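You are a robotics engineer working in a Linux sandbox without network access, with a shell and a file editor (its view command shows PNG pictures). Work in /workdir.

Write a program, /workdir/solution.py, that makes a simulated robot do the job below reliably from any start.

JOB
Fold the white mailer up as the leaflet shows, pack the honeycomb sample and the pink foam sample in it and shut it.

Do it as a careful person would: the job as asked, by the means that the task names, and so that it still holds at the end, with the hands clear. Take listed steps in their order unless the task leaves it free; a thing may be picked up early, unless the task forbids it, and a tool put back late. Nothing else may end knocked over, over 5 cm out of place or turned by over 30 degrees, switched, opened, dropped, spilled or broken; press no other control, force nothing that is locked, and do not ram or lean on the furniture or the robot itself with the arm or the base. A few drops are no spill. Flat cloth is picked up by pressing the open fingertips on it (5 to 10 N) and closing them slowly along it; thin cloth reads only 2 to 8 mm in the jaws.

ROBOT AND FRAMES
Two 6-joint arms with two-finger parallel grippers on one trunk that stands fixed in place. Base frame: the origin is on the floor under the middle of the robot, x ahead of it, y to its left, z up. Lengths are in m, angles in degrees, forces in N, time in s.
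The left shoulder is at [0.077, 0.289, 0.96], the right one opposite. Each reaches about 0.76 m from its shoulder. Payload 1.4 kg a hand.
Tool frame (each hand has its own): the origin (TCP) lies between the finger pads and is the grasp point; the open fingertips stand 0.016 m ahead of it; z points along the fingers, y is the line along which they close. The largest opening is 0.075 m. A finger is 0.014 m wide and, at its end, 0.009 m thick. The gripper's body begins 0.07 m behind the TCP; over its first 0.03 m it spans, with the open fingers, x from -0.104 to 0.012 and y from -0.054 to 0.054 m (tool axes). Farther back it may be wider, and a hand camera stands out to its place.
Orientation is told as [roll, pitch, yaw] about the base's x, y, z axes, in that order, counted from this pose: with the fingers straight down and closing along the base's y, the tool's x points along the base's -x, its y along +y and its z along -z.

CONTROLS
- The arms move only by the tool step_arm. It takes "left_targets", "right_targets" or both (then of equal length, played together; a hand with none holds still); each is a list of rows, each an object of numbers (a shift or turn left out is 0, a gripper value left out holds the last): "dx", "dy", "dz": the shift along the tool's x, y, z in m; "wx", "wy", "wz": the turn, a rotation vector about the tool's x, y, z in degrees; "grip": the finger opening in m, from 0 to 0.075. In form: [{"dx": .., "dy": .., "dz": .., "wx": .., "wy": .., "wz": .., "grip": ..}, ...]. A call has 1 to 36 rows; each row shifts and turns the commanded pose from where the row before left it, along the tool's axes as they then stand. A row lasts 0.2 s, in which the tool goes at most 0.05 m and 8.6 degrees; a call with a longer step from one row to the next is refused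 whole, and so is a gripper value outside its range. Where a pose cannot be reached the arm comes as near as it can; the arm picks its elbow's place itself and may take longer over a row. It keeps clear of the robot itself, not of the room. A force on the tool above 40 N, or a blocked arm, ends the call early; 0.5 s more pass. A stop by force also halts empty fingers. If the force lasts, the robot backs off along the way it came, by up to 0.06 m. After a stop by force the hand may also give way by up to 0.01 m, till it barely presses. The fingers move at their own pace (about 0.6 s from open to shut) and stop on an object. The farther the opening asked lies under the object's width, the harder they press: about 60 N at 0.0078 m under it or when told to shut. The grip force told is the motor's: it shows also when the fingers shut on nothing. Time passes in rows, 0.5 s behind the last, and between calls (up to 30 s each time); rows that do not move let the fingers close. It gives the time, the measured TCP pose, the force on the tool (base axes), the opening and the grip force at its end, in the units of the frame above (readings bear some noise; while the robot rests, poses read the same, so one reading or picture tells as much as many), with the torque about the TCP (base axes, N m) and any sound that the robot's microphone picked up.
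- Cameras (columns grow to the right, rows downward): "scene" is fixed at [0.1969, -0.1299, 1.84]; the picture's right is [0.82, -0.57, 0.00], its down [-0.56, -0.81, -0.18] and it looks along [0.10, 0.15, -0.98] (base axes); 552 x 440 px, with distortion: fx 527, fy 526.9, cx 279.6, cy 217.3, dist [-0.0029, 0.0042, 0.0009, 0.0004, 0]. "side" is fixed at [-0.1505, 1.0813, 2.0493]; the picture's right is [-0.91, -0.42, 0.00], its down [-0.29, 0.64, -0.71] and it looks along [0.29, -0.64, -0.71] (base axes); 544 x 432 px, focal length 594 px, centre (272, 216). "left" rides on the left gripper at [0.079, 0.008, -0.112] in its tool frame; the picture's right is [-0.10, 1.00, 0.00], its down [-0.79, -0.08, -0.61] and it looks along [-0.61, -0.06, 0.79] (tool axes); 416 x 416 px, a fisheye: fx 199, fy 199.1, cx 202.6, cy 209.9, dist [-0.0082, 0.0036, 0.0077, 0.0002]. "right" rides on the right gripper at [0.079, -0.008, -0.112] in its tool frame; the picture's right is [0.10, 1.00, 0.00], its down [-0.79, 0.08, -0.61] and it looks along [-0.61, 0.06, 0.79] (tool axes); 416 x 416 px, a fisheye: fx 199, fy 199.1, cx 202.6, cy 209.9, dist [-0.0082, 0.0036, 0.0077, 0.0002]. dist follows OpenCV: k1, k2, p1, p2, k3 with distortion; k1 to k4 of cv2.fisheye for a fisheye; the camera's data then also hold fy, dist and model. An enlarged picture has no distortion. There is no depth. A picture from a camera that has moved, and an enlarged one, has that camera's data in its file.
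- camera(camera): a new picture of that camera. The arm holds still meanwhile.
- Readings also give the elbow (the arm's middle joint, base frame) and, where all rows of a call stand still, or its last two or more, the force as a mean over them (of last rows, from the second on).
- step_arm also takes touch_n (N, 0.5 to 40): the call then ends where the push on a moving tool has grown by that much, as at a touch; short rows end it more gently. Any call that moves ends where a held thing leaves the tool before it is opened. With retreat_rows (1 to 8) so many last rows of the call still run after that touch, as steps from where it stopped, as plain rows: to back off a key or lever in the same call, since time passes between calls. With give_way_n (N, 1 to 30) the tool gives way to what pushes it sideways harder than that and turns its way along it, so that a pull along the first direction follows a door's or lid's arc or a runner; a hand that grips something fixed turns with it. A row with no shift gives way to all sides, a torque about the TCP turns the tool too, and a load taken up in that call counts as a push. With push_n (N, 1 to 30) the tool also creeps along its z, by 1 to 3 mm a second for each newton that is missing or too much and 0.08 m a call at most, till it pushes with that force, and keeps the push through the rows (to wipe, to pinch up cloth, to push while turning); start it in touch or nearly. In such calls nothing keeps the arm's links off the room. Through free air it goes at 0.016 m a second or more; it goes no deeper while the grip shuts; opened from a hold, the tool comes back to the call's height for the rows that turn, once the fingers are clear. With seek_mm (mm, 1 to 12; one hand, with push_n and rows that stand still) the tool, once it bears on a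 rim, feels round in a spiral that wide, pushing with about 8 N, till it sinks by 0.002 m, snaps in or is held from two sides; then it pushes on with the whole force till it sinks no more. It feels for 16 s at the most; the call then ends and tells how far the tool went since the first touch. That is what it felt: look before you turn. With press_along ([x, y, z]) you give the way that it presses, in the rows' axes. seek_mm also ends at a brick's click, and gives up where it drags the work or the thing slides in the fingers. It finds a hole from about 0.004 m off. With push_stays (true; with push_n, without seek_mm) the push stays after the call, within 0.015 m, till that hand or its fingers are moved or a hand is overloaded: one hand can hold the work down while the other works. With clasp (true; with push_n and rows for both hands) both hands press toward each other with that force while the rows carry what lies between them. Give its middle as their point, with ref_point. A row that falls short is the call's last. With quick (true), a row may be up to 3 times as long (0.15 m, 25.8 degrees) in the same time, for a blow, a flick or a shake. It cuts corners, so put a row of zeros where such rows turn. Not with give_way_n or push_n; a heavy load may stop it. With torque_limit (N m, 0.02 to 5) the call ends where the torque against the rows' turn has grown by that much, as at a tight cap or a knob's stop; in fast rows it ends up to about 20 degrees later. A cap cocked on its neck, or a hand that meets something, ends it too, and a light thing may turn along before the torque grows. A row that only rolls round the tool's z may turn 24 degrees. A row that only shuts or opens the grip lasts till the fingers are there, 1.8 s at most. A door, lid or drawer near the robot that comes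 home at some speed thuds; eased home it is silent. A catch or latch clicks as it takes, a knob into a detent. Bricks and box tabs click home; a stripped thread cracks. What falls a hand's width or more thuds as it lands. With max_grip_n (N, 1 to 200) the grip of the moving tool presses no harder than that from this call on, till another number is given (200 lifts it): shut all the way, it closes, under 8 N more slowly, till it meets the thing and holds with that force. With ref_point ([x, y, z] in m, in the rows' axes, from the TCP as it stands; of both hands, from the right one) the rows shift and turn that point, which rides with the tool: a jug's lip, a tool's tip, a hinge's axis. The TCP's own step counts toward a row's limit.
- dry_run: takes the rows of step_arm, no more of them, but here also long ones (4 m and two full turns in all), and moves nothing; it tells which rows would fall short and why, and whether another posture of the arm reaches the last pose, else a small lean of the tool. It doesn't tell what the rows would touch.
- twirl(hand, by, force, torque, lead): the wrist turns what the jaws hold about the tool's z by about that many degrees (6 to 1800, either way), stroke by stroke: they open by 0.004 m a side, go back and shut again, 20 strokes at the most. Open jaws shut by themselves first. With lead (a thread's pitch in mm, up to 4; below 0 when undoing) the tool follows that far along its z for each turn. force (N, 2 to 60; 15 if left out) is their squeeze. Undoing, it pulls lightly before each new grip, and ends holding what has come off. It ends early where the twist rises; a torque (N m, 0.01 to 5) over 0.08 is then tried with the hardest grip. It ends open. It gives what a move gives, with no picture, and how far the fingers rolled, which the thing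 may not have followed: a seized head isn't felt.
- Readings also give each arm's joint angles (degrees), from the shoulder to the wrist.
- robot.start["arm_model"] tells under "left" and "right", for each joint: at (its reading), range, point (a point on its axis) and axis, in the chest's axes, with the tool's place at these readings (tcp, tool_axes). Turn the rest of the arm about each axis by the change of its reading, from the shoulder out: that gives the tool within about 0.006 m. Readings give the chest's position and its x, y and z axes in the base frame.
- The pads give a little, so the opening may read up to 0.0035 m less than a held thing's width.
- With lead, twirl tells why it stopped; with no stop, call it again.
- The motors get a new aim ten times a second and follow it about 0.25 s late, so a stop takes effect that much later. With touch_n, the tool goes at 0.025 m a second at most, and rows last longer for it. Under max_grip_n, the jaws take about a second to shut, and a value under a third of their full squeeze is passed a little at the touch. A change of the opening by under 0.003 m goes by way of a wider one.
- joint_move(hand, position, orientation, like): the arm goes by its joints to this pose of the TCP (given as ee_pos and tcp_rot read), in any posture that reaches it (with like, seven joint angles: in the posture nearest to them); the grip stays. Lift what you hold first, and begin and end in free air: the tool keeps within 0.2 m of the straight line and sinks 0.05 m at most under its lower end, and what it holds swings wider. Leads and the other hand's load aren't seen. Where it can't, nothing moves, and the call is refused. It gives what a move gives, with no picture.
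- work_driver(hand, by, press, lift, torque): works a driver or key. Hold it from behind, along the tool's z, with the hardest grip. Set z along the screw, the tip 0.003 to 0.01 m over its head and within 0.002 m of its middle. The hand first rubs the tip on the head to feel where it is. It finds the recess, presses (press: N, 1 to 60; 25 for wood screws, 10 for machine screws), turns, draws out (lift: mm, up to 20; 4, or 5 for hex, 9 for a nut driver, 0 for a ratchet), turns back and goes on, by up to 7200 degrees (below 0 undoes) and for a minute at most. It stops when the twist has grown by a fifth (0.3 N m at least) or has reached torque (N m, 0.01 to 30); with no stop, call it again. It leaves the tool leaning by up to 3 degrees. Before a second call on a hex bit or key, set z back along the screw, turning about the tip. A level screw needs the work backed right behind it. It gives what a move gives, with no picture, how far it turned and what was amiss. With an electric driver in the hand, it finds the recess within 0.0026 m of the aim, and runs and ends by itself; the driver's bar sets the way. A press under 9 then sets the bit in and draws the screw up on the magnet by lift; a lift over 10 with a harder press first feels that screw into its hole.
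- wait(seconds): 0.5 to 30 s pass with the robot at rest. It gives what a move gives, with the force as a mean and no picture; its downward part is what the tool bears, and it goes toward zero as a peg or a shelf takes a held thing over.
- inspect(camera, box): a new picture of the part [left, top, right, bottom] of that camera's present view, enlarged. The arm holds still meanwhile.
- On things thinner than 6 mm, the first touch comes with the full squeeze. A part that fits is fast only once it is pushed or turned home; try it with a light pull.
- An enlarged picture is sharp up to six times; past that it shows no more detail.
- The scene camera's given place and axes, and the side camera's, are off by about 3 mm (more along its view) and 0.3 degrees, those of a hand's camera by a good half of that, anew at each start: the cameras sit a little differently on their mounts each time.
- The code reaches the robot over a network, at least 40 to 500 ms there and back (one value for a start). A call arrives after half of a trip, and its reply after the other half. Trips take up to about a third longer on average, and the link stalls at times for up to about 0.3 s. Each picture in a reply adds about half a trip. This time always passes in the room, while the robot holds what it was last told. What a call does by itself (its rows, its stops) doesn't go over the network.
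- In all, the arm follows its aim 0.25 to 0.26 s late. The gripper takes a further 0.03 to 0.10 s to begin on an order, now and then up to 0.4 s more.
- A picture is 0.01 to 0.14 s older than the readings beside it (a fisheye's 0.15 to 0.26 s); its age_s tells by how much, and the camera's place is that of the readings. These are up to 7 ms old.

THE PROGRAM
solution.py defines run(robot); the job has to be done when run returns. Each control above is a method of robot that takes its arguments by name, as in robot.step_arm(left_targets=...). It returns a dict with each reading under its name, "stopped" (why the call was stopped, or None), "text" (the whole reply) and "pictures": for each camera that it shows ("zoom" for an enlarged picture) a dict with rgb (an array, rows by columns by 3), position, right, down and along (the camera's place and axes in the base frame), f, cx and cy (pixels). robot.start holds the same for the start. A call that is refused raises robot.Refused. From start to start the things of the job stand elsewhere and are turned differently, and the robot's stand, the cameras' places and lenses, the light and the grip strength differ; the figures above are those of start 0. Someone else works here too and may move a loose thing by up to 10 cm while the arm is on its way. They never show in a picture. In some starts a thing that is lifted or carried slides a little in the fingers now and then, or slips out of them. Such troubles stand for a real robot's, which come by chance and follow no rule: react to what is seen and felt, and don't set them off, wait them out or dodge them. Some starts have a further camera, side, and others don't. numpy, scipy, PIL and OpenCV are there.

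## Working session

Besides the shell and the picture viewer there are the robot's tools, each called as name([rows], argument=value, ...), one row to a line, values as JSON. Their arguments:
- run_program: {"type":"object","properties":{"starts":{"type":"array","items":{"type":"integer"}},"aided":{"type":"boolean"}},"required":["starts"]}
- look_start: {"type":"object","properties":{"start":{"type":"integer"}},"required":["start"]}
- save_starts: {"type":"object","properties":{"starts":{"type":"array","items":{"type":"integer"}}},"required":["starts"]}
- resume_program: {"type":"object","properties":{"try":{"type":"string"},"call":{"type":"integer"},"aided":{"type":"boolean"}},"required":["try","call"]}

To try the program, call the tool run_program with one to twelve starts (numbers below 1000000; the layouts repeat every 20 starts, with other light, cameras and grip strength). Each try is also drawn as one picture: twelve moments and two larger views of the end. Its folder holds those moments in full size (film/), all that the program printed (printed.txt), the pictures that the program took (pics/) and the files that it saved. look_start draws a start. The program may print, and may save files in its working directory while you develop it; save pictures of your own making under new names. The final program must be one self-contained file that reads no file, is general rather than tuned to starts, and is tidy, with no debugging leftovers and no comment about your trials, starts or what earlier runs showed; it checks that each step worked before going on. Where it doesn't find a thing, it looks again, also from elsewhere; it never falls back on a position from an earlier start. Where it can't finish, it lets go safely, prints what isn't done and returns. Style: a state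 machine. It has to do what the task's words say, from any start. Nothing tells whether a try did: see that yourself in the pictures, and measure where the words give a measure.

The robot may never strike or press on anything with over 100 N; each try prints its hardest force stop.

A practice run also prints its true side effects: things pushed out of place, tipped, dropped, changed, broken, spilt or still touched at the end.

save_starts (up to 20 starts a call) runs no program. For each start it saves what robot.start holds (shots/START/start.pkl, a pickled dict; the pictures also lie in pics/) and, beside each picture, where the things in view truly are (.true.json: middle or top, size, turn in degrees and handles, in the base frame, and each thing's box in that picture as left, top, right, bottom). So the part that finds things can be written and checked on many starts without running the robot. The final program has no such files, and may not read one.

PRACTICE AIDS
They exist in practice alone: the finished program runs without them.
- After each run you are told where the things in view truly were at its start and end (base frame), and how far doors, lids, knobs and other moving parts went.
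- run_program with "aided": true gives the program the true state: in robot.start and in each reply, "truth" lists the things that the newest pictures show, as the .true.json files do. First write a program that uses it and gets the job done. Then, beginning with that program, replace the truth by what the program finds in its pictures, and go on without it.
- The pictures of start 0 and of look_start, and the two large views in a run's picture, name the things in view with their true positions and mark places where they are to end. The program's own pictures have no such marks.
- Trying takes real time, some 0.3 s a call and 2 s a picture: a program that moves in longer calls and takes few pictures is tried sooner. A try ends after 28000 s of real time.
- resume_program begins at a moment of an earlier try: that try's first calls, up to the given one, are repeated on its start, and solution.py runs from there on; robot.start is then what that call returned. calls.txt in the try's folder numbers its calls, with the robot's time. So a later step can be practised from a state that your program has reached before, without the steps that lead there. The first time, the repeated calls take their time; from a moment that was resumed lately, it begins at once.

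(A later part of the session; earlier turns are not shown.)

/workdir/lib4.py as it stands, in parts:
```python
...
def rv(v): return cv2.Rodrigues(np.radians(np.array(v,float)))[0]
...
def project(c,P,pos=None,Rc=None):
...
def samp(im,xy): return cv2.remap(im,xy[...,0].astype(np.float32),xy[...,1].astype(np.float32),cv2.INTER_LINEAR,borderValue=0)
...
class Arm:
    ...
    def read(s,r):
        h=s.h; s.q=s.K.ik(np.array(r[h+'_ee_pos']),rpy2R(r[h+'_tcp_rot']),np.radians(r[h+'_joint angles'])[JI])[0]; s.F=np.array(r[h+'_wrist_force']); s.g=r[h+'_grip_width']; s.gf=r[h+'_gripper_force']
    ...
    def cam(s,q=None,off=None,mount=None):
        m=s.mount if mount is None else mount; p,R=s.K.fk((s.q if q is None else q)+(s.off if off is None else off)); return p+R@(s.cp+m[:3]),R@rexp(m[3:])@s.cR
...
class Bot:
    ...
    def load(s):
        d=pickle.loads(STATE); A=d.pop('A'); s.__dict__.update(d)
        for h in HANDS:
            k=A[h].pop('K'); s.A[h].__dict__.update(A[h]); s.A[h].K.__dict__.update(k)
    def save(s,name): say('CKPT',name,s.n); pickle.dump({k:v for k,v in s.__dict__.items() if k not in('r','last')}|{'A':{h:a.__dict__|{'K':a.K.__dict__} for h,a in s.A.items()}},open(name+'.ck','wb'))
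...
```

```bash
cd /workdir && cat old/k7.py | head -80; echo ======; cat dry.py; echo =====; cat geo.py; echo ====; cat mk.py; echo; cat sheet.py; cat lg; cat dd
```

```text
from k1 import *
rs=np.random.RandomState(1); out={}
for h in HANDS:
    s=SIDE[h]; L=[]
    while len(L)<26:
        p=np.array([rs.uniform(.27,.52),rs.uniform(-.02,.42) if h=='left' else rs.uniform(-.1,.24),.74+rs.choice([.045,.06,.1,.17])])
        R=rv([0,0,-90])@O(rs.uniform(-110,110),-s*rs.uniform(-10,60),rs.uniform(-10,35))
        q=ok(h,(0,0,0),(p-[0,0,.74])*1000,R)
        if q is None: continue
        pts=geo.armpts(KK[h],q,0.)
        if min(P[:,2].min() for P in pts.values())<.775 or max(P[:,0].max() for P in pts.values())>.6 or min(np.maximum(Q[:,0]-.169,Q[:,2]-.845).min() for Q in pts.values())<.025: continue
        if abs(q[5])>1.8 or abs(q[3])>1.35 or q[2]<.7: continue
        c=p+R@[.079,0,-.128]; al=R@[-.61,0,.79]
        if unit([.39,.17,.74]-c)@al<.72: continue
        L.append((p,R,q))
    O_=[L.pop(0)]
    while L: O_.append(L.pop(int(np.argmin([np.abs(x[2]-O_[-1][2]).max() for x in L]))))
    out[h]=[(x[0].round(3).tolist(),np.degrees(rlog(x[1])).round(1).tolist()) for x in O_]
    print(np.degrees([x[2] for x in O_]).round().min(0),np.degrees([x[2] for x in O_]).round().max(0))
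open('e.py','w').write(f'POSES={out}\n'+'''
def run(robot):
    b=Bot(robot); park=startup(b); D=[]
    for h in HANDS:
        a=b.A[h]
        for p,r in POSES[h]:
            b.go(**{h:[W(p,rv(r),0)]},v=.035,w=7,hold=5); n=len(b.obs); b.look(h)
            if len(b.obs)>n: D.append(b.obs[-1]+(a.qc.copy(),a.qd.copy(),a.side.copy()))
        b.go(**{h:[park[h]]},v=.04,w=8)
    pickle.dump(dict(D=D,box=b.box,true=b.truth(),start={k:v for k,v in robot.start.items() if k!='truth'}),open('cal.pkl','wb'))
''')
======
"""offline run of e.py: kinematics + clearances only.  usage: dry.py [RUN ckpt] ; b.ang = planned panel angles"""
import sys,glob,pickle,os,geo,numpy as np
STATE=None
if len(sys.argv)>2: STATE=open(sorted(glob.glob(f'runs/{sys.argv[1]}*'))[-1]+f'/{sys.argv[2]}.ck','rb').read()
exec(open(os.environ.get('LIB','lib4.py')).read().replace("TXT=open('log.txt','w')","TXT=sys.stdout")); exec(open('e.py').read())
LIVE=False
class R_:
    start=pickle.load(open('shots/19/start.pkl','rb'))
_go=Bot.go; Bot.send=lambda s,*a,**k:None
for n in('settle','pic','zoom','show','angles','save','wait','look','st','truebox','relook','sync','again'): setattr(Bot,n,lambda s,*a,**k:None)
def go(s,left=None,right=None,**kw):
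    ways={h:x for h,x in(('left',left),('right',right)) if x}; n=max(map(len,ways.values())); worst={}; bt=(999,); qs={h:[] for h in ways}
    for i in range(n):
        _go(s,**{h:[x[min(i,len(x)-1)]] for h,x in ways.items()},**kw); parts={}
        for h in HANDS:
            a=s.A[h]; w=ways[h][min(i,len(ways[h])-1)] if h in ways else None
            if w and w[2] is not None: a.g=w[2]
            parts[h]=geo.armpts(a.K,a.qd+a.off,a.g); a.q=a.qd.copy()
            if h in ways:
                for k,P in geo.armpts(a.K,a.qc,a.g).items():
                    d=np.maximum(P[:,0]-.169,P[:,2]-.845).min()*1000
                    if d<10: worst[f'{h[0]}.CMD{k}/slab']=min(worst.get(f'{h[0]}.CMD{k}/slab',(99,)),(round(d),i))
            if h in ways: qs[h].append(np.degrees(a.qd))
            A=s.ang[min(i,len(s.ang)-1)] if isinstance(getattr(s,'ang',{}),list) else getattr(s,'ang',{})
            for (k,p),d in geo.clear(globals(),parts[h],s.c,s.Rb,A).items():
                k='f' if k in('f+','f-') else k
                if k=='shank' and p=='front' and parts[h]['f'][:,2].min()<.785 and abs(s.loc(a.tip()[0])[1]+51.5)<4: continue
                if k=='shank' and a.g<.02 and d>-2: continue
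                if d<(-4 if k=='f' and p!='slab' else 3 if k=='shank' and p!='slab' else 7): key=f'{h[0]}.{k}/{p}'; worst[key]=min(worst.get(key,(99,)),(round(d),i))
        bt=min(bt,geo.between(parts['left'],parts['right'])+(i,))
    lim=any(np.abs(np.array(q)[:,3]).max()>82 or np.abs(np.array(q)[:,5]).max()>110 or np.abs(np.array(q)[:,4]-90).max()>82 or np.array(q)[:,2].min()<25 or np.array(q)[:,2].max()>170 for q in qs.values())
    if worst or lim or bt[0]<35 or os.environ.get('ALL'): print(sys._getframe(1).f_lineno,{h[0]:' '.join(f'{a:.0f}..{b:.0f}' for a,b in zip(np.min(q,0)[2:],np.max(q,0)[2:])) for h,q in qs.items()},' '.join(f'{k}={d}@{i}' for k,(d,i) in worst.items()),bt if bt[0]<35 else '')
Bot.go=go
run(R_())
=====
import numpy as np, pickle
from scipy.spatial import cKDTree
def boxpts(x0,x1,y0,y1,z0,z1,s=8):
    g=[np.linspace(a,b,max(2,int((b-a)/s)+1)) for a,b in((x0,x1),(y0,y1),(z0,z1))]
    P=np.stack(np.meshgrid(*g),-1).reshape(-1,3); return P[((P==[x0,y0,z0])|(P==[x1,y1,z1])).any(1)]
def handpts(g):
    """mm, origin at fingertip, tool axes -> dict of parts"""
    F=[]
    for z in np.arange(0,-87,-4.3):
        t=-z/86; x0=-7-53*t**1.25; x1=7+5*t; th=9+13*t
        for x in np.linspace(x0,x1,int((x1-x0)/5)+2): F+=[(x,g/2,z),(x,g/2+th,z),(x,g/2+th/2,z)]
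    F=np.array(F); w=max(46,g/2+17)
    a=np.linspace(0,2*np.pi,16,endpoint=False)
    cyl=np.array([(-45+32*np.cos(t),32*np.sin(t),z) for t in a for z in range(-116,-190,-12)])
    F=np.vstack([F,F*[1,-1,1]])
    return {'f':F[F[:,2]>-12],'shank':F[F[:,2]<-12],'body':np.vstack([boxpts(-104 if g>30 else -96,12,-w,w,-116,-86),cyl]),'cam':np.vstack([np.array([79,0,-128])+22*sph(),boxpts(0,66,-6,6,-134,-122)])}
def sph(n=40):
    i=np.arange(n)+.5; z=1-2*i/n; a=i*2.39996; return np.c_[np.sqrt(1-z*z)*np.cos(a),np.sqrt(1-z*z)*np.sin(a),z]
S=sph()
def armpts(K,q,g):
    p,R,J,pts=K.fk(q,True); tip=p+R@[0,0,.016]; d={k:v/1000@R.T+tip for k,v in handpts(g*1000).items()}
    ax4=J[3:,3]; ax5=J[3:,4]
    cs=[(pts[3]+ax4*t,.035) for t in(-.02,.02)]+[(pts[4]-ax5*t,.035) for t in(0,.04)]+[((pts[3]+pts[4])/2,.035)]
    d['wrist']=np.vstack([c+r*S for c,r in cs]); d['fore']=np.vstack([pts[2]+(pts[3]-pts[2])*t+.04*S for t in np.linspace(0,.9,8)])
    return d
def polydist(P,poly):
    A=np.array(poly,float); B=np.roll(A,-1,0); E=B-A; D=P[:,None,:2]-A
    t=np.clip((D*E).sum(-1)/(E*E).sum(-1),0,1); d=np.linalg.norm(D-t[...,None]*E,axis=-1).min(1)
    c=E[:,0]*D[...,1]-E[:,1]*D[...,0]; d[(c>=-20).all(1)|(c<=20).all(1)]=0
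    return np.hypot(d,P[:,2])-1.4
def clear(G,parts,c,Rb,ang):
    out={}
    for k,P in parts.items():
        out[k,'table']=(P[:,2].min()-.74)*1000
        out[k,'slab']=np.maximum(P[:,0]-.169,P[:,2]-.845).min()*1000
        if k=='fore': continue
        Q=(P-c)@Rb*1000
        for n,(_,_,_,poly) in G['PANELS'].items():
            R,t=G['frame'](n,ang); L=(Q-t)@R; m=np.abs(L[:,2])<40
            if m.any(): out[k,n]=polydist(L[m],poly).min()
    return out
def between(A,B):
    best=(9,None,None)
    for kb,Pb in B.items():
        T=cKDTree(Pb)
        for ka,Pa in A.items(): best=min(best,(T.query(Pa,distance_upper_bound=.3)[0].min(),ka,kb))
    return round(best[0]*1000),best[1],best[2]
====
import sys,glob,pickle,os
lib=os.environ.get('LIB','lib4.py'); st='STATE=None\n'
if len(sys.argv)>2:
    run=sorted(glob.glob(f'runs/{sys.argv[1]}*'))[-1]; d=open(f'{run}/{sys.argv[2]}.ck','rb').read(); st=f'STATE={d!r}\n'; print('resume',run,'call',pickle.loads(d)['n'])
open('solution.py','w').write(st+open(lib).read()+open('e.py').read())

import sys,glob
from PIL import Image, ImageDraw
def sheet(fs,cols,w,out='v/a.png'):
    ims=[Image.open(f).convert('RGB') for f in fs]
    ims=[i.resize((w,int(i.height*w/i.width)),Image.LANCZOS) for i in ims]
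    h=max(i.height for i in ims); W=Image.new('RGB',(w*cols,h*((len(ims)+cols-1)//cols)))
    for k,(i,f) in enumerate(zip(ims,fs)):
        ImageDraw.Draw(i).text((3,3),f.split('/')[-1][:-4],fill=(255,255,0)); W.paste(i,((k%cols)*w,(k//cols)*h))
    W.save(out)
if __name__=='__main__':
    run=sorted(glob.glob(f'runs/{sys.argv[1]}*'))[-1]; fs=sorted(glob.glob(run+'/'+sys.argv[2]))
    if len(sys.argv)>5: fs=eval('fs['+sys.argv[5]+']')
    sheet(fs,int(sys.argv[3]),int(sys.argv[4])); print(len(fs))
#!/bin/bash
cat $(ls -d runs/* | tail -1)/log.txt | sed -E "s/ r\[[- 0-9]*\] F/ F/g; s/ +/ /g; s/\[ /[/g; s/ (${1:-xx})[LR]?=[-0-9]+//g; s/the commanded pose is now the measured one//" | cut -c1-220
#!/bin/bash
python dry.py $1 $2 | sed -E 's/ [lr]\.shank\/[a-zA-Z]+=[-0-9]+@[0-9]+//g' | grep -v '^[0-9]* {[^}]*} *$' | cut -c1-200 | head -${3:-25}; python mk.py $1 $2
```

View /workdir/start0/pics/000_scene.png

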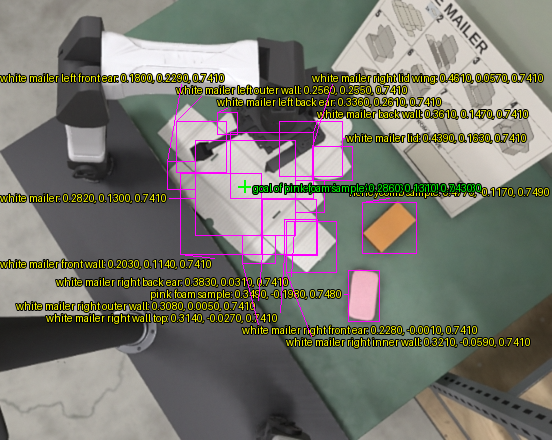

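```bash
cd /workdir && python - <<'E'
import json,glob,pickle,numpy as np
t=json.load(open(glob.glob('shots/0/pics/*scene.true.json')[0]))
print(type(t), t.keys() if isinstance(t,dict) else len(t))
L=t if isinstance(t,list) else t.get('things',t)
for x in L[:4]+L[-4:]: print(x)
for i in range(20):
    T={}
    for f in glob.glob(f'shots/{i}/pics/*.true.json'):
        t=json.load(open(f)); L=t if isinstance(t,list) else t.get('things',t)
        for x in L: T[x['name']]=x
    s=pickle.load(open(f'shots/{i}/start.pkl','rb'))
    g=lambda k:(np.round(T[k]['centre'][:2],3).tolist(),round(T[k]['yaw'])) if k in T else None
    print(i,g('white mailer'),g('honeycomb sample'),g('pink foam sample'),np.round(s['left_ee_pos'],2),np.round(s['right_ee_pos'],2),np.round(s['pictures']['scene']['position'],2),'side' in s['pictures'], [ (k,np.round(v['centre'][:2],2).tolist()) for k,v in T.items() if 'leaf' in k])
E
cat k1.py; cat old/t17.py | head -70
```

```text
<class 'dict'> dict_keys(['time_s', 'things'])
{'name': 'white mailer', 'centre': [0.282, 0.13, 0.741], 'size': [0.196, 0.103, 0.003], 'yaw': -78.0, 'tilt': 0, 'foot_top_z': [0.74, 0.743], 'box': [195, 140, 295, 235]}
{'name': 'honeycomb sample', 'centre': [0.477, -0.117, 0.749], 'size': [0.1, 0.054, 0.018], 'yaw': -173.0, 'tilt': 0, 'foot_top_z': [0.74, 0.758], 'box': [362, 202, 416, 253]}
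{'name': 'white mailer inside', 'top': [0.286, 0.131, 0.743], 'size': [0.152, 0.076], 'yaw': -78.0}
{'name': 'pink foam sample', 'centre': [0.349, -0.198, 0.748], 'size': [0.1, 0.054, 0.017], 'yaw': -133.0, 'tilt': 0, 'foot_top_z': [0.74, 0.757], 'box': [348, 270, 379, 321]}
{'name': 'white mailer left outer wall', 'centre': [0.256, 0.255, 0.741], 'moves': 'turns', 'axis': [0.98, 0.2, 0.0], 'pivot': [0.262, 0.226, 0.741], 'now': -0.0, 'shut_open': [90.0, 0.0], 'box': [176, 121, 226, 172]}
{'name': 'white mailer right lid wing', 'centre': [0.461, 0.057, 0.741], 'handles': [[0.475, 0.039, 0.741]], 'moves': 'turns', 'axis': [-0.98, -0.2, 0.0], 'pivot': [0.455, 0.077, 0.741], 'now': 0.0, 'shut_open': [90.0, 0.0], 'box': [312, 146, 352, 180]}
{'name': 'white mailer left front ear', 'centre': [0.18, 0.229, 0.741], 'handles': [[0.18, 0.246, 0.741]], 'moves': 'turns', 'axis': [0.98, 0.2, 0.0], 'pivot': [0.182, 0.206, 0.741], 'now': -0.0, 'shut_open': [90.0, 0.0], 'box': [167, 161, 195, 189]}
{'name': 'white mailer right inner wall', 'centre': [0.321, -0.059, 0.741], 'handles': [[0.325, -0.08, 0.741]], 'moves': 'turns', 'axis': [-0.98, -0.2, 0.0], 'pivot': [0.315, -0.031, 0.741], 'now': -0.0, 'shut_open': [90.0, 0.0], 'box': [286, 221, 336, 272]}
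0 ([0.282, 0.13], -78) ([0.477, -0.117], -173) ([0.349, -0.198], -133) [0.31 0.11 0.98] [ 0.21 -0.5   1.  ] [ 0.2  -0.13  1.84] True []
1 ([0.375, 0.073], -99) ([0.36, -0.284], 16) ([0.5, -0.159], -178) [0.26 0.06 1.  ] [ 0.35 -0.18  0.95] [ 0.52 -0.13  1.76] True []
2 ([0.472, 0.02], -71) ([0.426, -0.273], -38) ([0.578, -0.295], -157) [0.36 0.46 0.95] [ 0.22 -0.5   0.98] [ 0.23 -0.11  1.88] True []
3 ([0.307, 0.084], -82) ([0.266, -0.246], 96) ([0.395, -0.238], -124) [0.32 0.09 0.95] [ 0.29 -0.16  1.01] [ 0.08 -0.01  1.73] True []
4 ([0.45, 0.091], -93) ([0.439, -0.214], 53) ([0.571, -0.188], -37) [0.32 0.09 0.95] [ 0.25 -0.47  1.01] [0.16 0.23 2.12] True []
5 ([0.246, 0.066], -101) ([0.328, -0.19], 29) ([0.491, -0.204], 88) [0.31 0.12 0.95] [ 0.23 -0.48  0.97] [ 0.14 -0.37  1.76] True []
6 ([0.373, 0.12], -64) ([0.34, -0.236], -135) ([0.511, -0.169], -63) [0.31 0.1  0.95] [ 0.26 -0.46  0.98] [0.59 0.13 1.78] True []
7 ([0.259, 0.119], -90) ([0.289, -0.193], -43) ([0.453, -0.149], 153) [0.36 0.17 0.95] [ 0.35 -0.18  0.95] [ 0.08 -0.02  1.69] True []
8 ([0.336, 0.141], -88) ([0.268, -0.16], -103) ([0.372, -0.289], 164) [0.31 0.12 0.95] [ 0.31 -0.12  0.95] [0.2  0.34 1.7 ] True []
9 ([0.285, 0.219], -82) ([0.294, -0.115], 53) ([0.484, 0.035], 161) [0.37 0.29 0.95] [ 0.33 -0.51  0.95] [ 0.24 -0.04  1.92] True []
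10 ([0.341, 0.286], -58) ([0.454, -0.172], 14) ([0.319, -0.073], -7) [0.35 0.28 0.95] [ 0.27 -0.03  0.95] [0.36 0.33 1.78] True []
11 ([0.275, 0.092], -108) ([0.278, -0.309], -87) ([0.494, -0.243], 66) [0.32 0.11 0.95] [ 0.33 -0.22  1.  ] [0.21 0.48 1.61] True []
12 ([0.37, 0.199], -115) ([0.368, -0.232], -121) ([0.492, -0.073], -169) [0.34 0.21 0.95] [ 0.36 -0.48  0.95] [-0.01 -0.83  1.83] True []
13 ([0.28, 0.195], -65) ([0.282, -0.213], -83) ([0.462, -0.171], 97) [0.35 0.18 0.95] [ 0.22 -0.48  0.98] [ 0.09 -0.12  1.86] True []
14 ([0.425, 0.027], -117) ([0.448, -0.252], 76) ([0.561, -0.263], 45) [0.26 0.08 1.01] [ 0.23 -0.5   1.01] [ 0.29 -0.03  1.79] True []
15 ([0.373, 0.06], -62) ([0.566, -0.186], 129) ([0.445, -0.225], 125) [0.32 0.11 0.98] [ 0.3  -0.55  0.95] [ 0.2  -0.26  1.81] True []
16 ([0.399, 0.235], -107) ([0.455, -0.013], 161) ([0.483, -0.175], 93) [0.32 0.24 0.95] [ 0.29 -0.41  0.95] [0.66 0.03 1.81] True []
17 ([0.334, 0.203], -83) ([0.384, -0.205], -142) ([0.404, -0.075], 30) [0.35 0.28 0.95] [ 0.36 -0.47  0.95] [ 0.13 -0.33  1.78] True []
18 ([0.456, 0.037], -74) ([0.381, -0.276], -162) ([0.539, -0.329], -54) [0.29 0.42 0.95] [ 0.22 -0.5   1.02] [0.12 0.04 1.82] True []
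19 ([0.319, 0.122], -91) ([0.42, -0.144], 72) ([0.605, -0.082], 38) [0.31 0.13 1.  ] [ 0.27 -0.45  1.01] [ 0.24 -0.33  1.76] True []
import geo,pickle,sys,numpy as np,itertools
STATE=None
exec(open('lib4.py').read().replace("TXT=open('log.txt','w')","TXT=sys.stdout"))
st=pickle.load(open('shots/19/start.pkl','rb')); KK={h:Kin(st,h) for h in HANDS}
def ok(h,box,p,R,q=None,g=.03):
    c=np.array([box[0],box[1],.74]); Rb=rv([0,0,box[2]]); K=KK[h]; R=Rb@R; P=c+Rb@np.array(p)/1000-R@TIP
    for q0 in([q] if q is not None else [np.radians([(0 if h=='left' else 40),35,95,45,90,a]) for a in(0,80,-80)]):
        q,e=K.ik(P,R,q0,30)
        if e<1e-4:
            d=np.degrees(q); m=min(np.degrees(np.minimum(q-K.lim[:,0],K.lim[:,1]-q))[3:].min(),d[2]-25,172-d[2])
            pts=geo.armpts(K,q,g); s=min(np.maximum(Q[:,0]-.169,Q[:,2]-.845).min() for Q in pts.values())
            if m>5 and s>0.005: return q
    return None
def rng(h,box,o,e,R):
    o=np.array(o,float); e=np.array(e,float); ax=np.cross(e,UP); out=[]
    for sg in(-1,1):
        q=None; last=None
        for psi in range(0,71,5):
            T=rv(ax*psi*sg); p=o+T@UP*30 if 0 else o+rv(ax*(psi*sg+90))@e*30
            q=ok(h,box,p,T@R,q)
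            if q is None: break
            last=psi*sg
        out.append(last)
    return out
if __name__=='__main__':
  for box in[(.32,.17,-90),(.38,.17,-90),(.32,.17,-75),(.38,.17,-75),(.32,.17,-60),(.38,.17,-60),(.38,.1,-75),(.32,.1,-90)]:
    for h,u in(('left',50),('left',0),('right',60)):
        print(box,h,u,[(sp,lu,rng(h,box,(u,-51.5,0),(0,-1,0),O(sp,lu))) for sp in((-90,90) if h=='left' else (90,)) for lu in((0,20) if h=='left' else (0,-20))])
exec(open('t16.py').read().split('for run in')[0])
FLEX=np.radians([0,.045,0,.4,.38,0]); LASH=np.radians([0,.06,0,.11,.11,.03]); LAG=np.radians([-.13,-.06,0,-.04,-.07,-.06])
for run in('061_start8','061_start19'):
    d=pickle.load(open(f'runs/{run}/cal.pkl','rb')); A={h:Arm(d['start'],h) for h in HANDS}; D=d['D']; b0=d['true']; G=[grav(A[o[0]].K,o[1]) for o in D]
    print(np.array(d['start']['chest axes']).round(4).tolist(),d['start']['chest position'])
    for mode,use in(('tz',1),('t',1),('r',1),('tr',1),('tr',2),('tr',3),('tr',4),('t',4),('tr',6)):
        pr=np.array(([.03]*6+[.0015]*3+[.003]*3+([1e-9,1e-9,.003] if mode=='tz' else [.002 if 't' in mode else 1e-9]*3)+[.004 if 'r' in mode else 1e-9]*3)*2+[.01,.01,1.])
        def errs(x):
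            Rb=rv([0,0,b0[2]+x[38]]); c=np.r_[b0[:2]+x[36:38],.74]; E=[]
            for (h,q,p,R,qc,qd,sd),g in zip(D,G):
                y=x[:18] if h=='left' else x[18:36]; z=y[12:]; pm,Rm=A[h].cam(q,y[:6]+FLEX*g+LASH*np.tanh(g/.03)+LAG*sd,y[6:12]); pm=pm+z[:3]+np.cross(z[3:],pm-A[h].K.pt[0]); Rm=rexp(z[3:])@Rm
                e=c+Rb@p-pm; w=rlog(Rb@R@Rm.T); E.append(np.r_[e+np.cross(w,A[h].tip(q)[0]-pm),w])
            return np.array(E)
        f=lambda x:np.r_[x,(errs(x*pr)[::use]/([.0005]*3+[.002]*3)).ravel()]
        x=least_squares(f,np.zeros(len(pr)),loss='soft_l1',f_scale=2).x*pr; E=errs(x)
        print(run,mode,use,'rms',(np.sqrt((E[:,:3]**2).mean(0))*1e3).round(2),'max',(np.abs(E[:,:3]).max(0)*1e3).round(1),np.degrees(E[:,3:].std(0)).round(2),'box',(x[36:38]*1e3).round(1),x[38].round(2),'geo',(x[12:18]*1e3).round(1),(x[30:36]*1e3).round(1),'mnt',(x[6:9]*1e3).round(1),(x[24:27]*1e3).round(1))
```

```bash
cd /workdir && python - <<'E'
from PIL import Image, ImageDraw
import pickle
W=Image.new('RGB',(5*380,4*303))
for i in range(20):
    s=pickle.load(open(f'shots/{i}/start.pkl','rb')); im=Image.fromarray(s['pictures']['scene']['rgb']).resize((380,303)); ImageDraw.Draw(im).text((3,3),str(i),fill=(255,255,0)); W.paste(im,(i%5*380,i//5*303))
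W.save('v/a.png')
E
```

```text
(no output)
```

View /workdir/v/a.png

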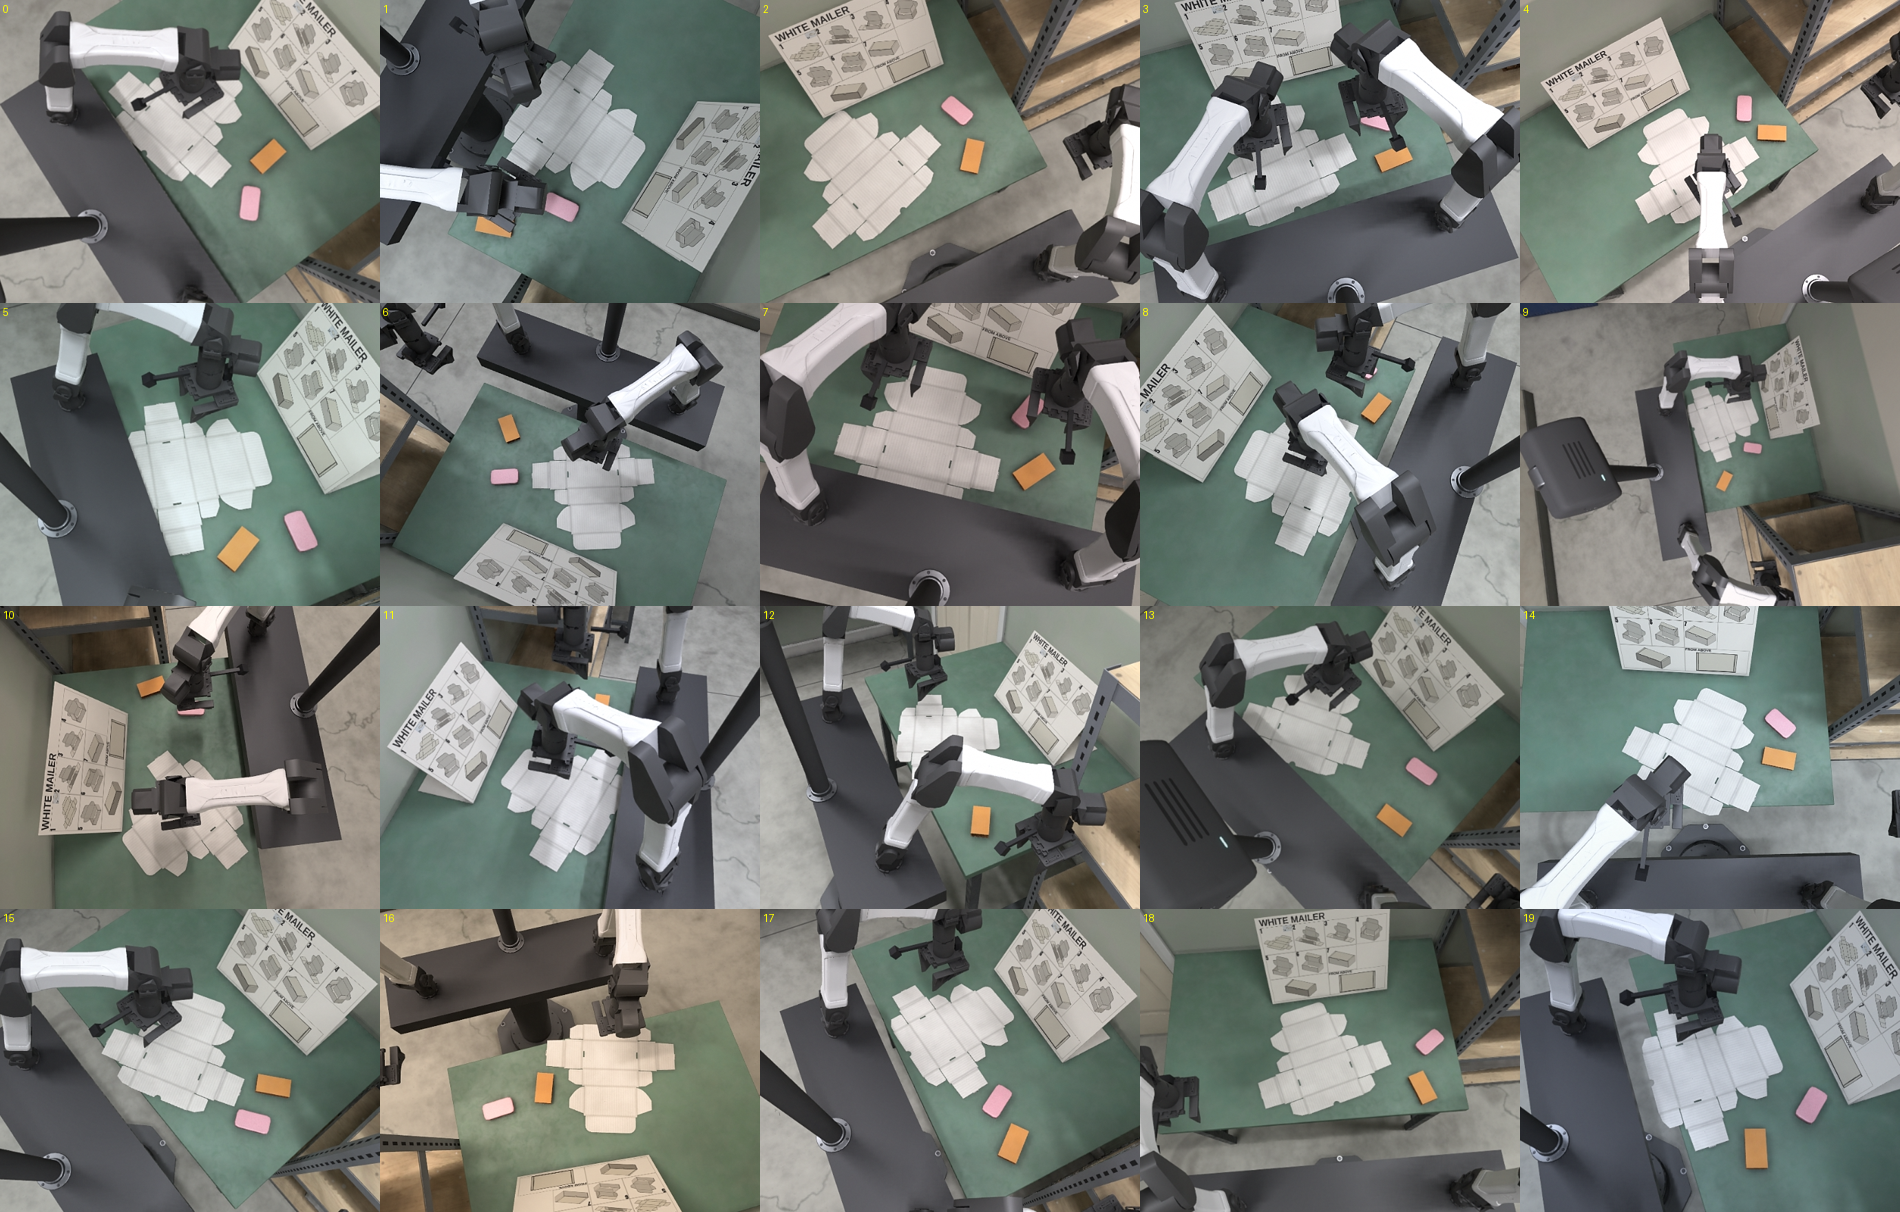

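```bash
cd /workdir && cat > /tmp/col.py <<'E'
import pickle,json,glob,numpy as np,cv2,sys
STATE=None
exec(open('lib4.py').read().replace("TXT=open('log.txt','w')","TXT=sys.stdout"))
for i in range(20):
    s=pickle.load(open(f'shots/{i}/start.pkl','rb')); T={}
    for f in glob.glob(f'shots/{i}/pics/*.true.json'):
        for x in json.load(open(f))['things']: T[x['name']]=x
    for cam in('scene','side'):
        c=s['pictures'][cam]; im=cv2.GaussianBlur(c['rgb'].astype(np.float32),(0,0),.7)+1; out=[]
        def col(name,uv,z):
            t=T[name]; P=np.c_[uv/1000,np.zeros(len(uv))]@rv([0,0,t['yaw']]).T+np.r_[t['centre'][:2],z]; x=project(c,P); return samp(im,x[None])[0]
        g=np.stack(np.meshgrid(np.linspace(-1,1,9),np.linspace(-1,1,9)),-1).reshape(-1,2)
        A=col('white mailer',g*[200,40],.743); A=A[A[:,1]>=np.median(A[:,1])]
        B=col('white mailer',np.r_[g*[30,40]+[210,130],g*[30,40]+[-210,130]],.74); B=B[B[:,1]>B[:,0]*1.1]
        f=lambda A:np.array([np.median(A[:,1]),np.median(np.log(A[:,1]/A[:,0])),np.median(np.log(A[:,1]/A[:,2]))])
        w=f(A); r=lambda A:(lambda x:f'{x[0]/w[0]:.2f} {x[1]-w[1]:5.2f} {x[2]-w[2]:5.2f}')(f(A))
        if cam=='scene' or i%3==0: print(i,cam[:2],f'card {w[0]:.0f} {w[1]:5.2f} {w[2]:5.2f} | table',r(B),'| hon',r(col('honeycomb sample',g*[35,15],.758)),'| pink',r(col('pink foam sample',g*[35,15],.757)))
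E
python /tmp/col.py 2>&1 | grep -v Warn; ls runs/061_start8/pics | head -20; python - <<'E'
import pickle
s=pickle.load(open('/workdir/shots/3/start.pkl','rb'))
for k,c in s['pictures'].items(): print(k,{a:b for a,b in c.items() if a!='rgb'})
E
cat runs/060*/pics/*zoom.json | head -c 900
```

```text
0 sc card 212 -0.02  0.02 | table 0.59  0.19  0.09 | hon 0.69 -0.34  0.51 | pink 0.88 -0.24 -0.09
0 si card 209 -0.10  0.11 | table 0.54  0.21  0.11 | hon 0.17 -0.05  0.03 | pink 0.37 -0.01 -0.03
1 sc card 173  0.03 -0.02 | table 0.64  0.22  0.09 | hon 0.64  0.01 -0.05 | pink 0.91 -0.25 -0.09
2 sc card 215 -0.04  0.04 | table 0.57  0.22  0.11 | hon 0.75 -0.33  0.49 | pink 0.82 -0.26 -0.09
3 sc card 201  0.00 -0.01 | table 0.53  0.21  0.10 | hon 0.80 -0.33  0.47 | pink 0.87 -0.23 -0.09
3 si card 218 -0.00 -0.00 | table 0.53  0.23  0.11 | hon 0.99 -0.03  0.00 | pink 0.87 -0.22 -0.09
4 sc card 238 -0.05  0.02 | table 0.62  0.21  0.09 | hon 0.76 -0.30  0.46 | pink 0.80 -0.23 -0.08
5 sc card 234  0.05 -0.00 | table 0.40  0.18  0.09 | hon 0.74 -0.31  0.48 | pink 0.75 -0.27 -0.08
6 sc card 194  0.01 -0.02 | table 0.58  0.19  0.07 | hon 0.73 -0.34  0.48 | pink 0.91 -0.23 -0.08
6 si card 177  0.01 -0.04 | table 0.52  0.24  0.10 | hon 0.75 -0.35  0.52 | pink 0.85 -0.17 -0.06
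7 sc card 184 -0.05  0.02 | table 0.48  0.20  0.11 | hon 0.73 -0.34  0.50 | pink 0.36 -0.17 -0.07
8 sc card 221  0.01 -0.01 | table 0.51  0.22  0.10 | hon 0.73 -0.34  0.48 | pink 0.21  0.01 -0.04
9 sc card 198 -0.02  0.01 | table 0.52  0.19  0.08 | hon 0.78 -0.33  0.46 | pink 0.77 -0.27 -0.09
9 si card 216  0.00  0.02 | table 0.53  0.21  0.10 | hon 0.76 -0.34  0.49 | pink 0.25 -0.25 -0.08
10 sc card 194 -0.06  0.05 | table 0.57  0.19  0.09 | hon 0.65 -0.35  0.52 | pink 0.20 -0.03 -0.02
11 sc card 223  0.00 -0.03 | table 0.56  0.22  0.10 | hon 1.12 -0.00  0.03 | pink 0.20  0.01  0.04
12 sc card 227 -0.01  0.01 | table 0.59  0.23  0.12 | hon 0.72 -0.34  0.51 | pink 1.12  0.01 -0.01
12 si card 222 -0.02  0.03 | table 0.57  0.21  0.11 | hon 0.45 -0.33  0.45 | pink 0.20 -0.01 -0.04
13 sc card 187 -0.00  0.02 | table 0.57  0.22  0.10 | hon 0.73 -0.34  0.50 | pink 0.79 -0.28 -0.09
14 sc card 234  0.03 -0.02 | table 0.61  0.23  0.08 | hon 0.76 -0.30  0.44 | pink 0.86 -0.22 -0.09
15 sc card 217  0.00  0.01 | table 0.56  0.20  0.10 | hon 0.68 -0.34  0.51 | pink 0.84 -0.26 -0.09
15 si card 204 -0.08  0.05 | table 0.50  0.19  0.09 | hon 0.69 -0.34  0.51 | pink 0.85 -0.26 -0.09
16 sc card 226 -0.08  0.10 | table 0.60  0.19  0.12 | hon 0.71 -0.32  0.49 | pink 0.96 -0.07 -0.07
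17 sc card 226 -0.02  0.01 | table 0.55  0.21  0.10 | hon 0.70 -0.34  0.49 | pink 0.80 -0.27 -0.09
18 sc card 206 -0.01  0.02 | table 0.53  0.22  0.10 | hon 0.77 -0.33  0.48 | pink 0.84 -0.26 -0.09
18 si card 173 -0.01  0.00 | table 0.58  0.19  0.09 | hon 0.75 -0.33  0.49 | pink 0.86 -0.24 -0.09
19 sc card 204  0.03 -0.05 | table 0.54  0.21  0.08 | hon 0.69 -0.35  0.49 | pink 0.73 -0.29 -0.09
000_left.json
000_left.png
000_right.json
000_right.png
000_scene.json
000_scene.png
000_side.json
000_side.png
006_left.json
006_left.png
009_left.json
009_left.png
012_left.json
012_left.png
014_left.json
014_left.png
017_left.json
017_left.png
021_right.json
021_right.png
scene {'position': array([ 0.0813, -0.0073,  1.7306]), 'right': array([-0.2832, -0.9591,  0.    ]), 'down': array([-0.9246,  0.273 , -0.2657]), 'along': array([ 0.2548, -0.0753, -0.9641]), 'f': 490.6, 'cx': 279.6, 'cy': 217.3, 'fy': 490.5, 'dist': array([-0.0029,  0.0042,  0.0009,  0.0004,  0.    ]), 'model': 'radial', 'age_s': 0.019}
right {'position': array([ 0.2134, -0.1679,  1.1246]), 'right': array([-0.1038,  0.9946,  0.0087]), 'down': array([0.7874, 0.0768, 0.6117]), 'along': array([ 0.6077,  0.0703, -0.7911]), 'f': 199.0, 'cx': 202.6, 'cy': 209.9, 'fy': 199.1, 'dist': array([-0.0082,  0.0036,  0.0077,  0.0002]), 'model': 'fisheye', 'age_s': 0.243}
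left {'position': array([0.2415, 0.0957, 1.0642]), 'right': array([ 0.1113,  0.9938, -0.0087]), 'down': array([ 0.7851, -0.0825,  0.6137]), 'along': array([ 0.6092, -0.0752, -0.7894]), 'f': 199.0, 'cx': 202.6, 'cy': 209.9, 'fy': 199.1, 'dist': array([-0.0082,  0.0036,  0.0077,  0.0002]), 'model': 'fisheye', 'age_s': 0.181}
side {'position': array([-0.2802,  1.2616,  1.7066]), 'right': array([-0.8909, -0.4543,  0.    ]), 'down': array([-0.2412,  0.473 , -0.8474]), 'along': array([ 0.3849, -0.7549, -0.531 ]), 'f': 593.5, 'cx': 272.0, 'cy': 216.0, 'age_s': 0.036}
{"position": [-0.1076, 0.7914, 1.7055], "right": [-0.8135, -0.5815, 0.0], "down": [-0.4052, 0.5669, -0.7172], "along": [0.417, -0.5835, -0.6969], "f": 1632.9, "cx": 307.8, "cy": 154.1, "age_s": 0.038}{"position": [-0.1076, 0.7914, 1.7055], "right": [-0.8135, -0.5815, 0.0], "down": [-0.4052, 0.5669, -0.7172], "along": [0.417, -0.5835, -0.6969], "f": 1942.2, "cx": 312.9, "cy": 121.1, "age_s": 0.048}{"position": [0.2418, -0.332, 1.7601], "right": [0.9475, -0.3197, 0.0], "down": [-0.2869, -0.8502, -0.4415], "along": [0.1412, 0.4183, -0.8973], "f": 1726.5, "cx": 276.3, "cy": 248.3, "age_s": 0.041}
```

```bash
cd /workdir && python - <<'E'
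from PIL import Image, ImageDraw
import pickle
W=Image.new('RGB',(6*312,4*312))
for n,i in enumerate([0,1,2,3,5,7,9,10,12,14,16,18]):
    s=pickle.load(open(f'shots/{i}/start.pkl','rb'))
    for k,h in enumerate(('left','right')):
        im=Image.fromarray(s['pictures'][h]['rgb']).resize((312,312)); ImageDraw.Draw(im).text((3,3),str(i)+h,fill=(255,255,0)); j=2*n+k; W.paste(im,(j%6*312,j//6*312))
W.save('v/a.png')
E
```

```text
(no output)
```

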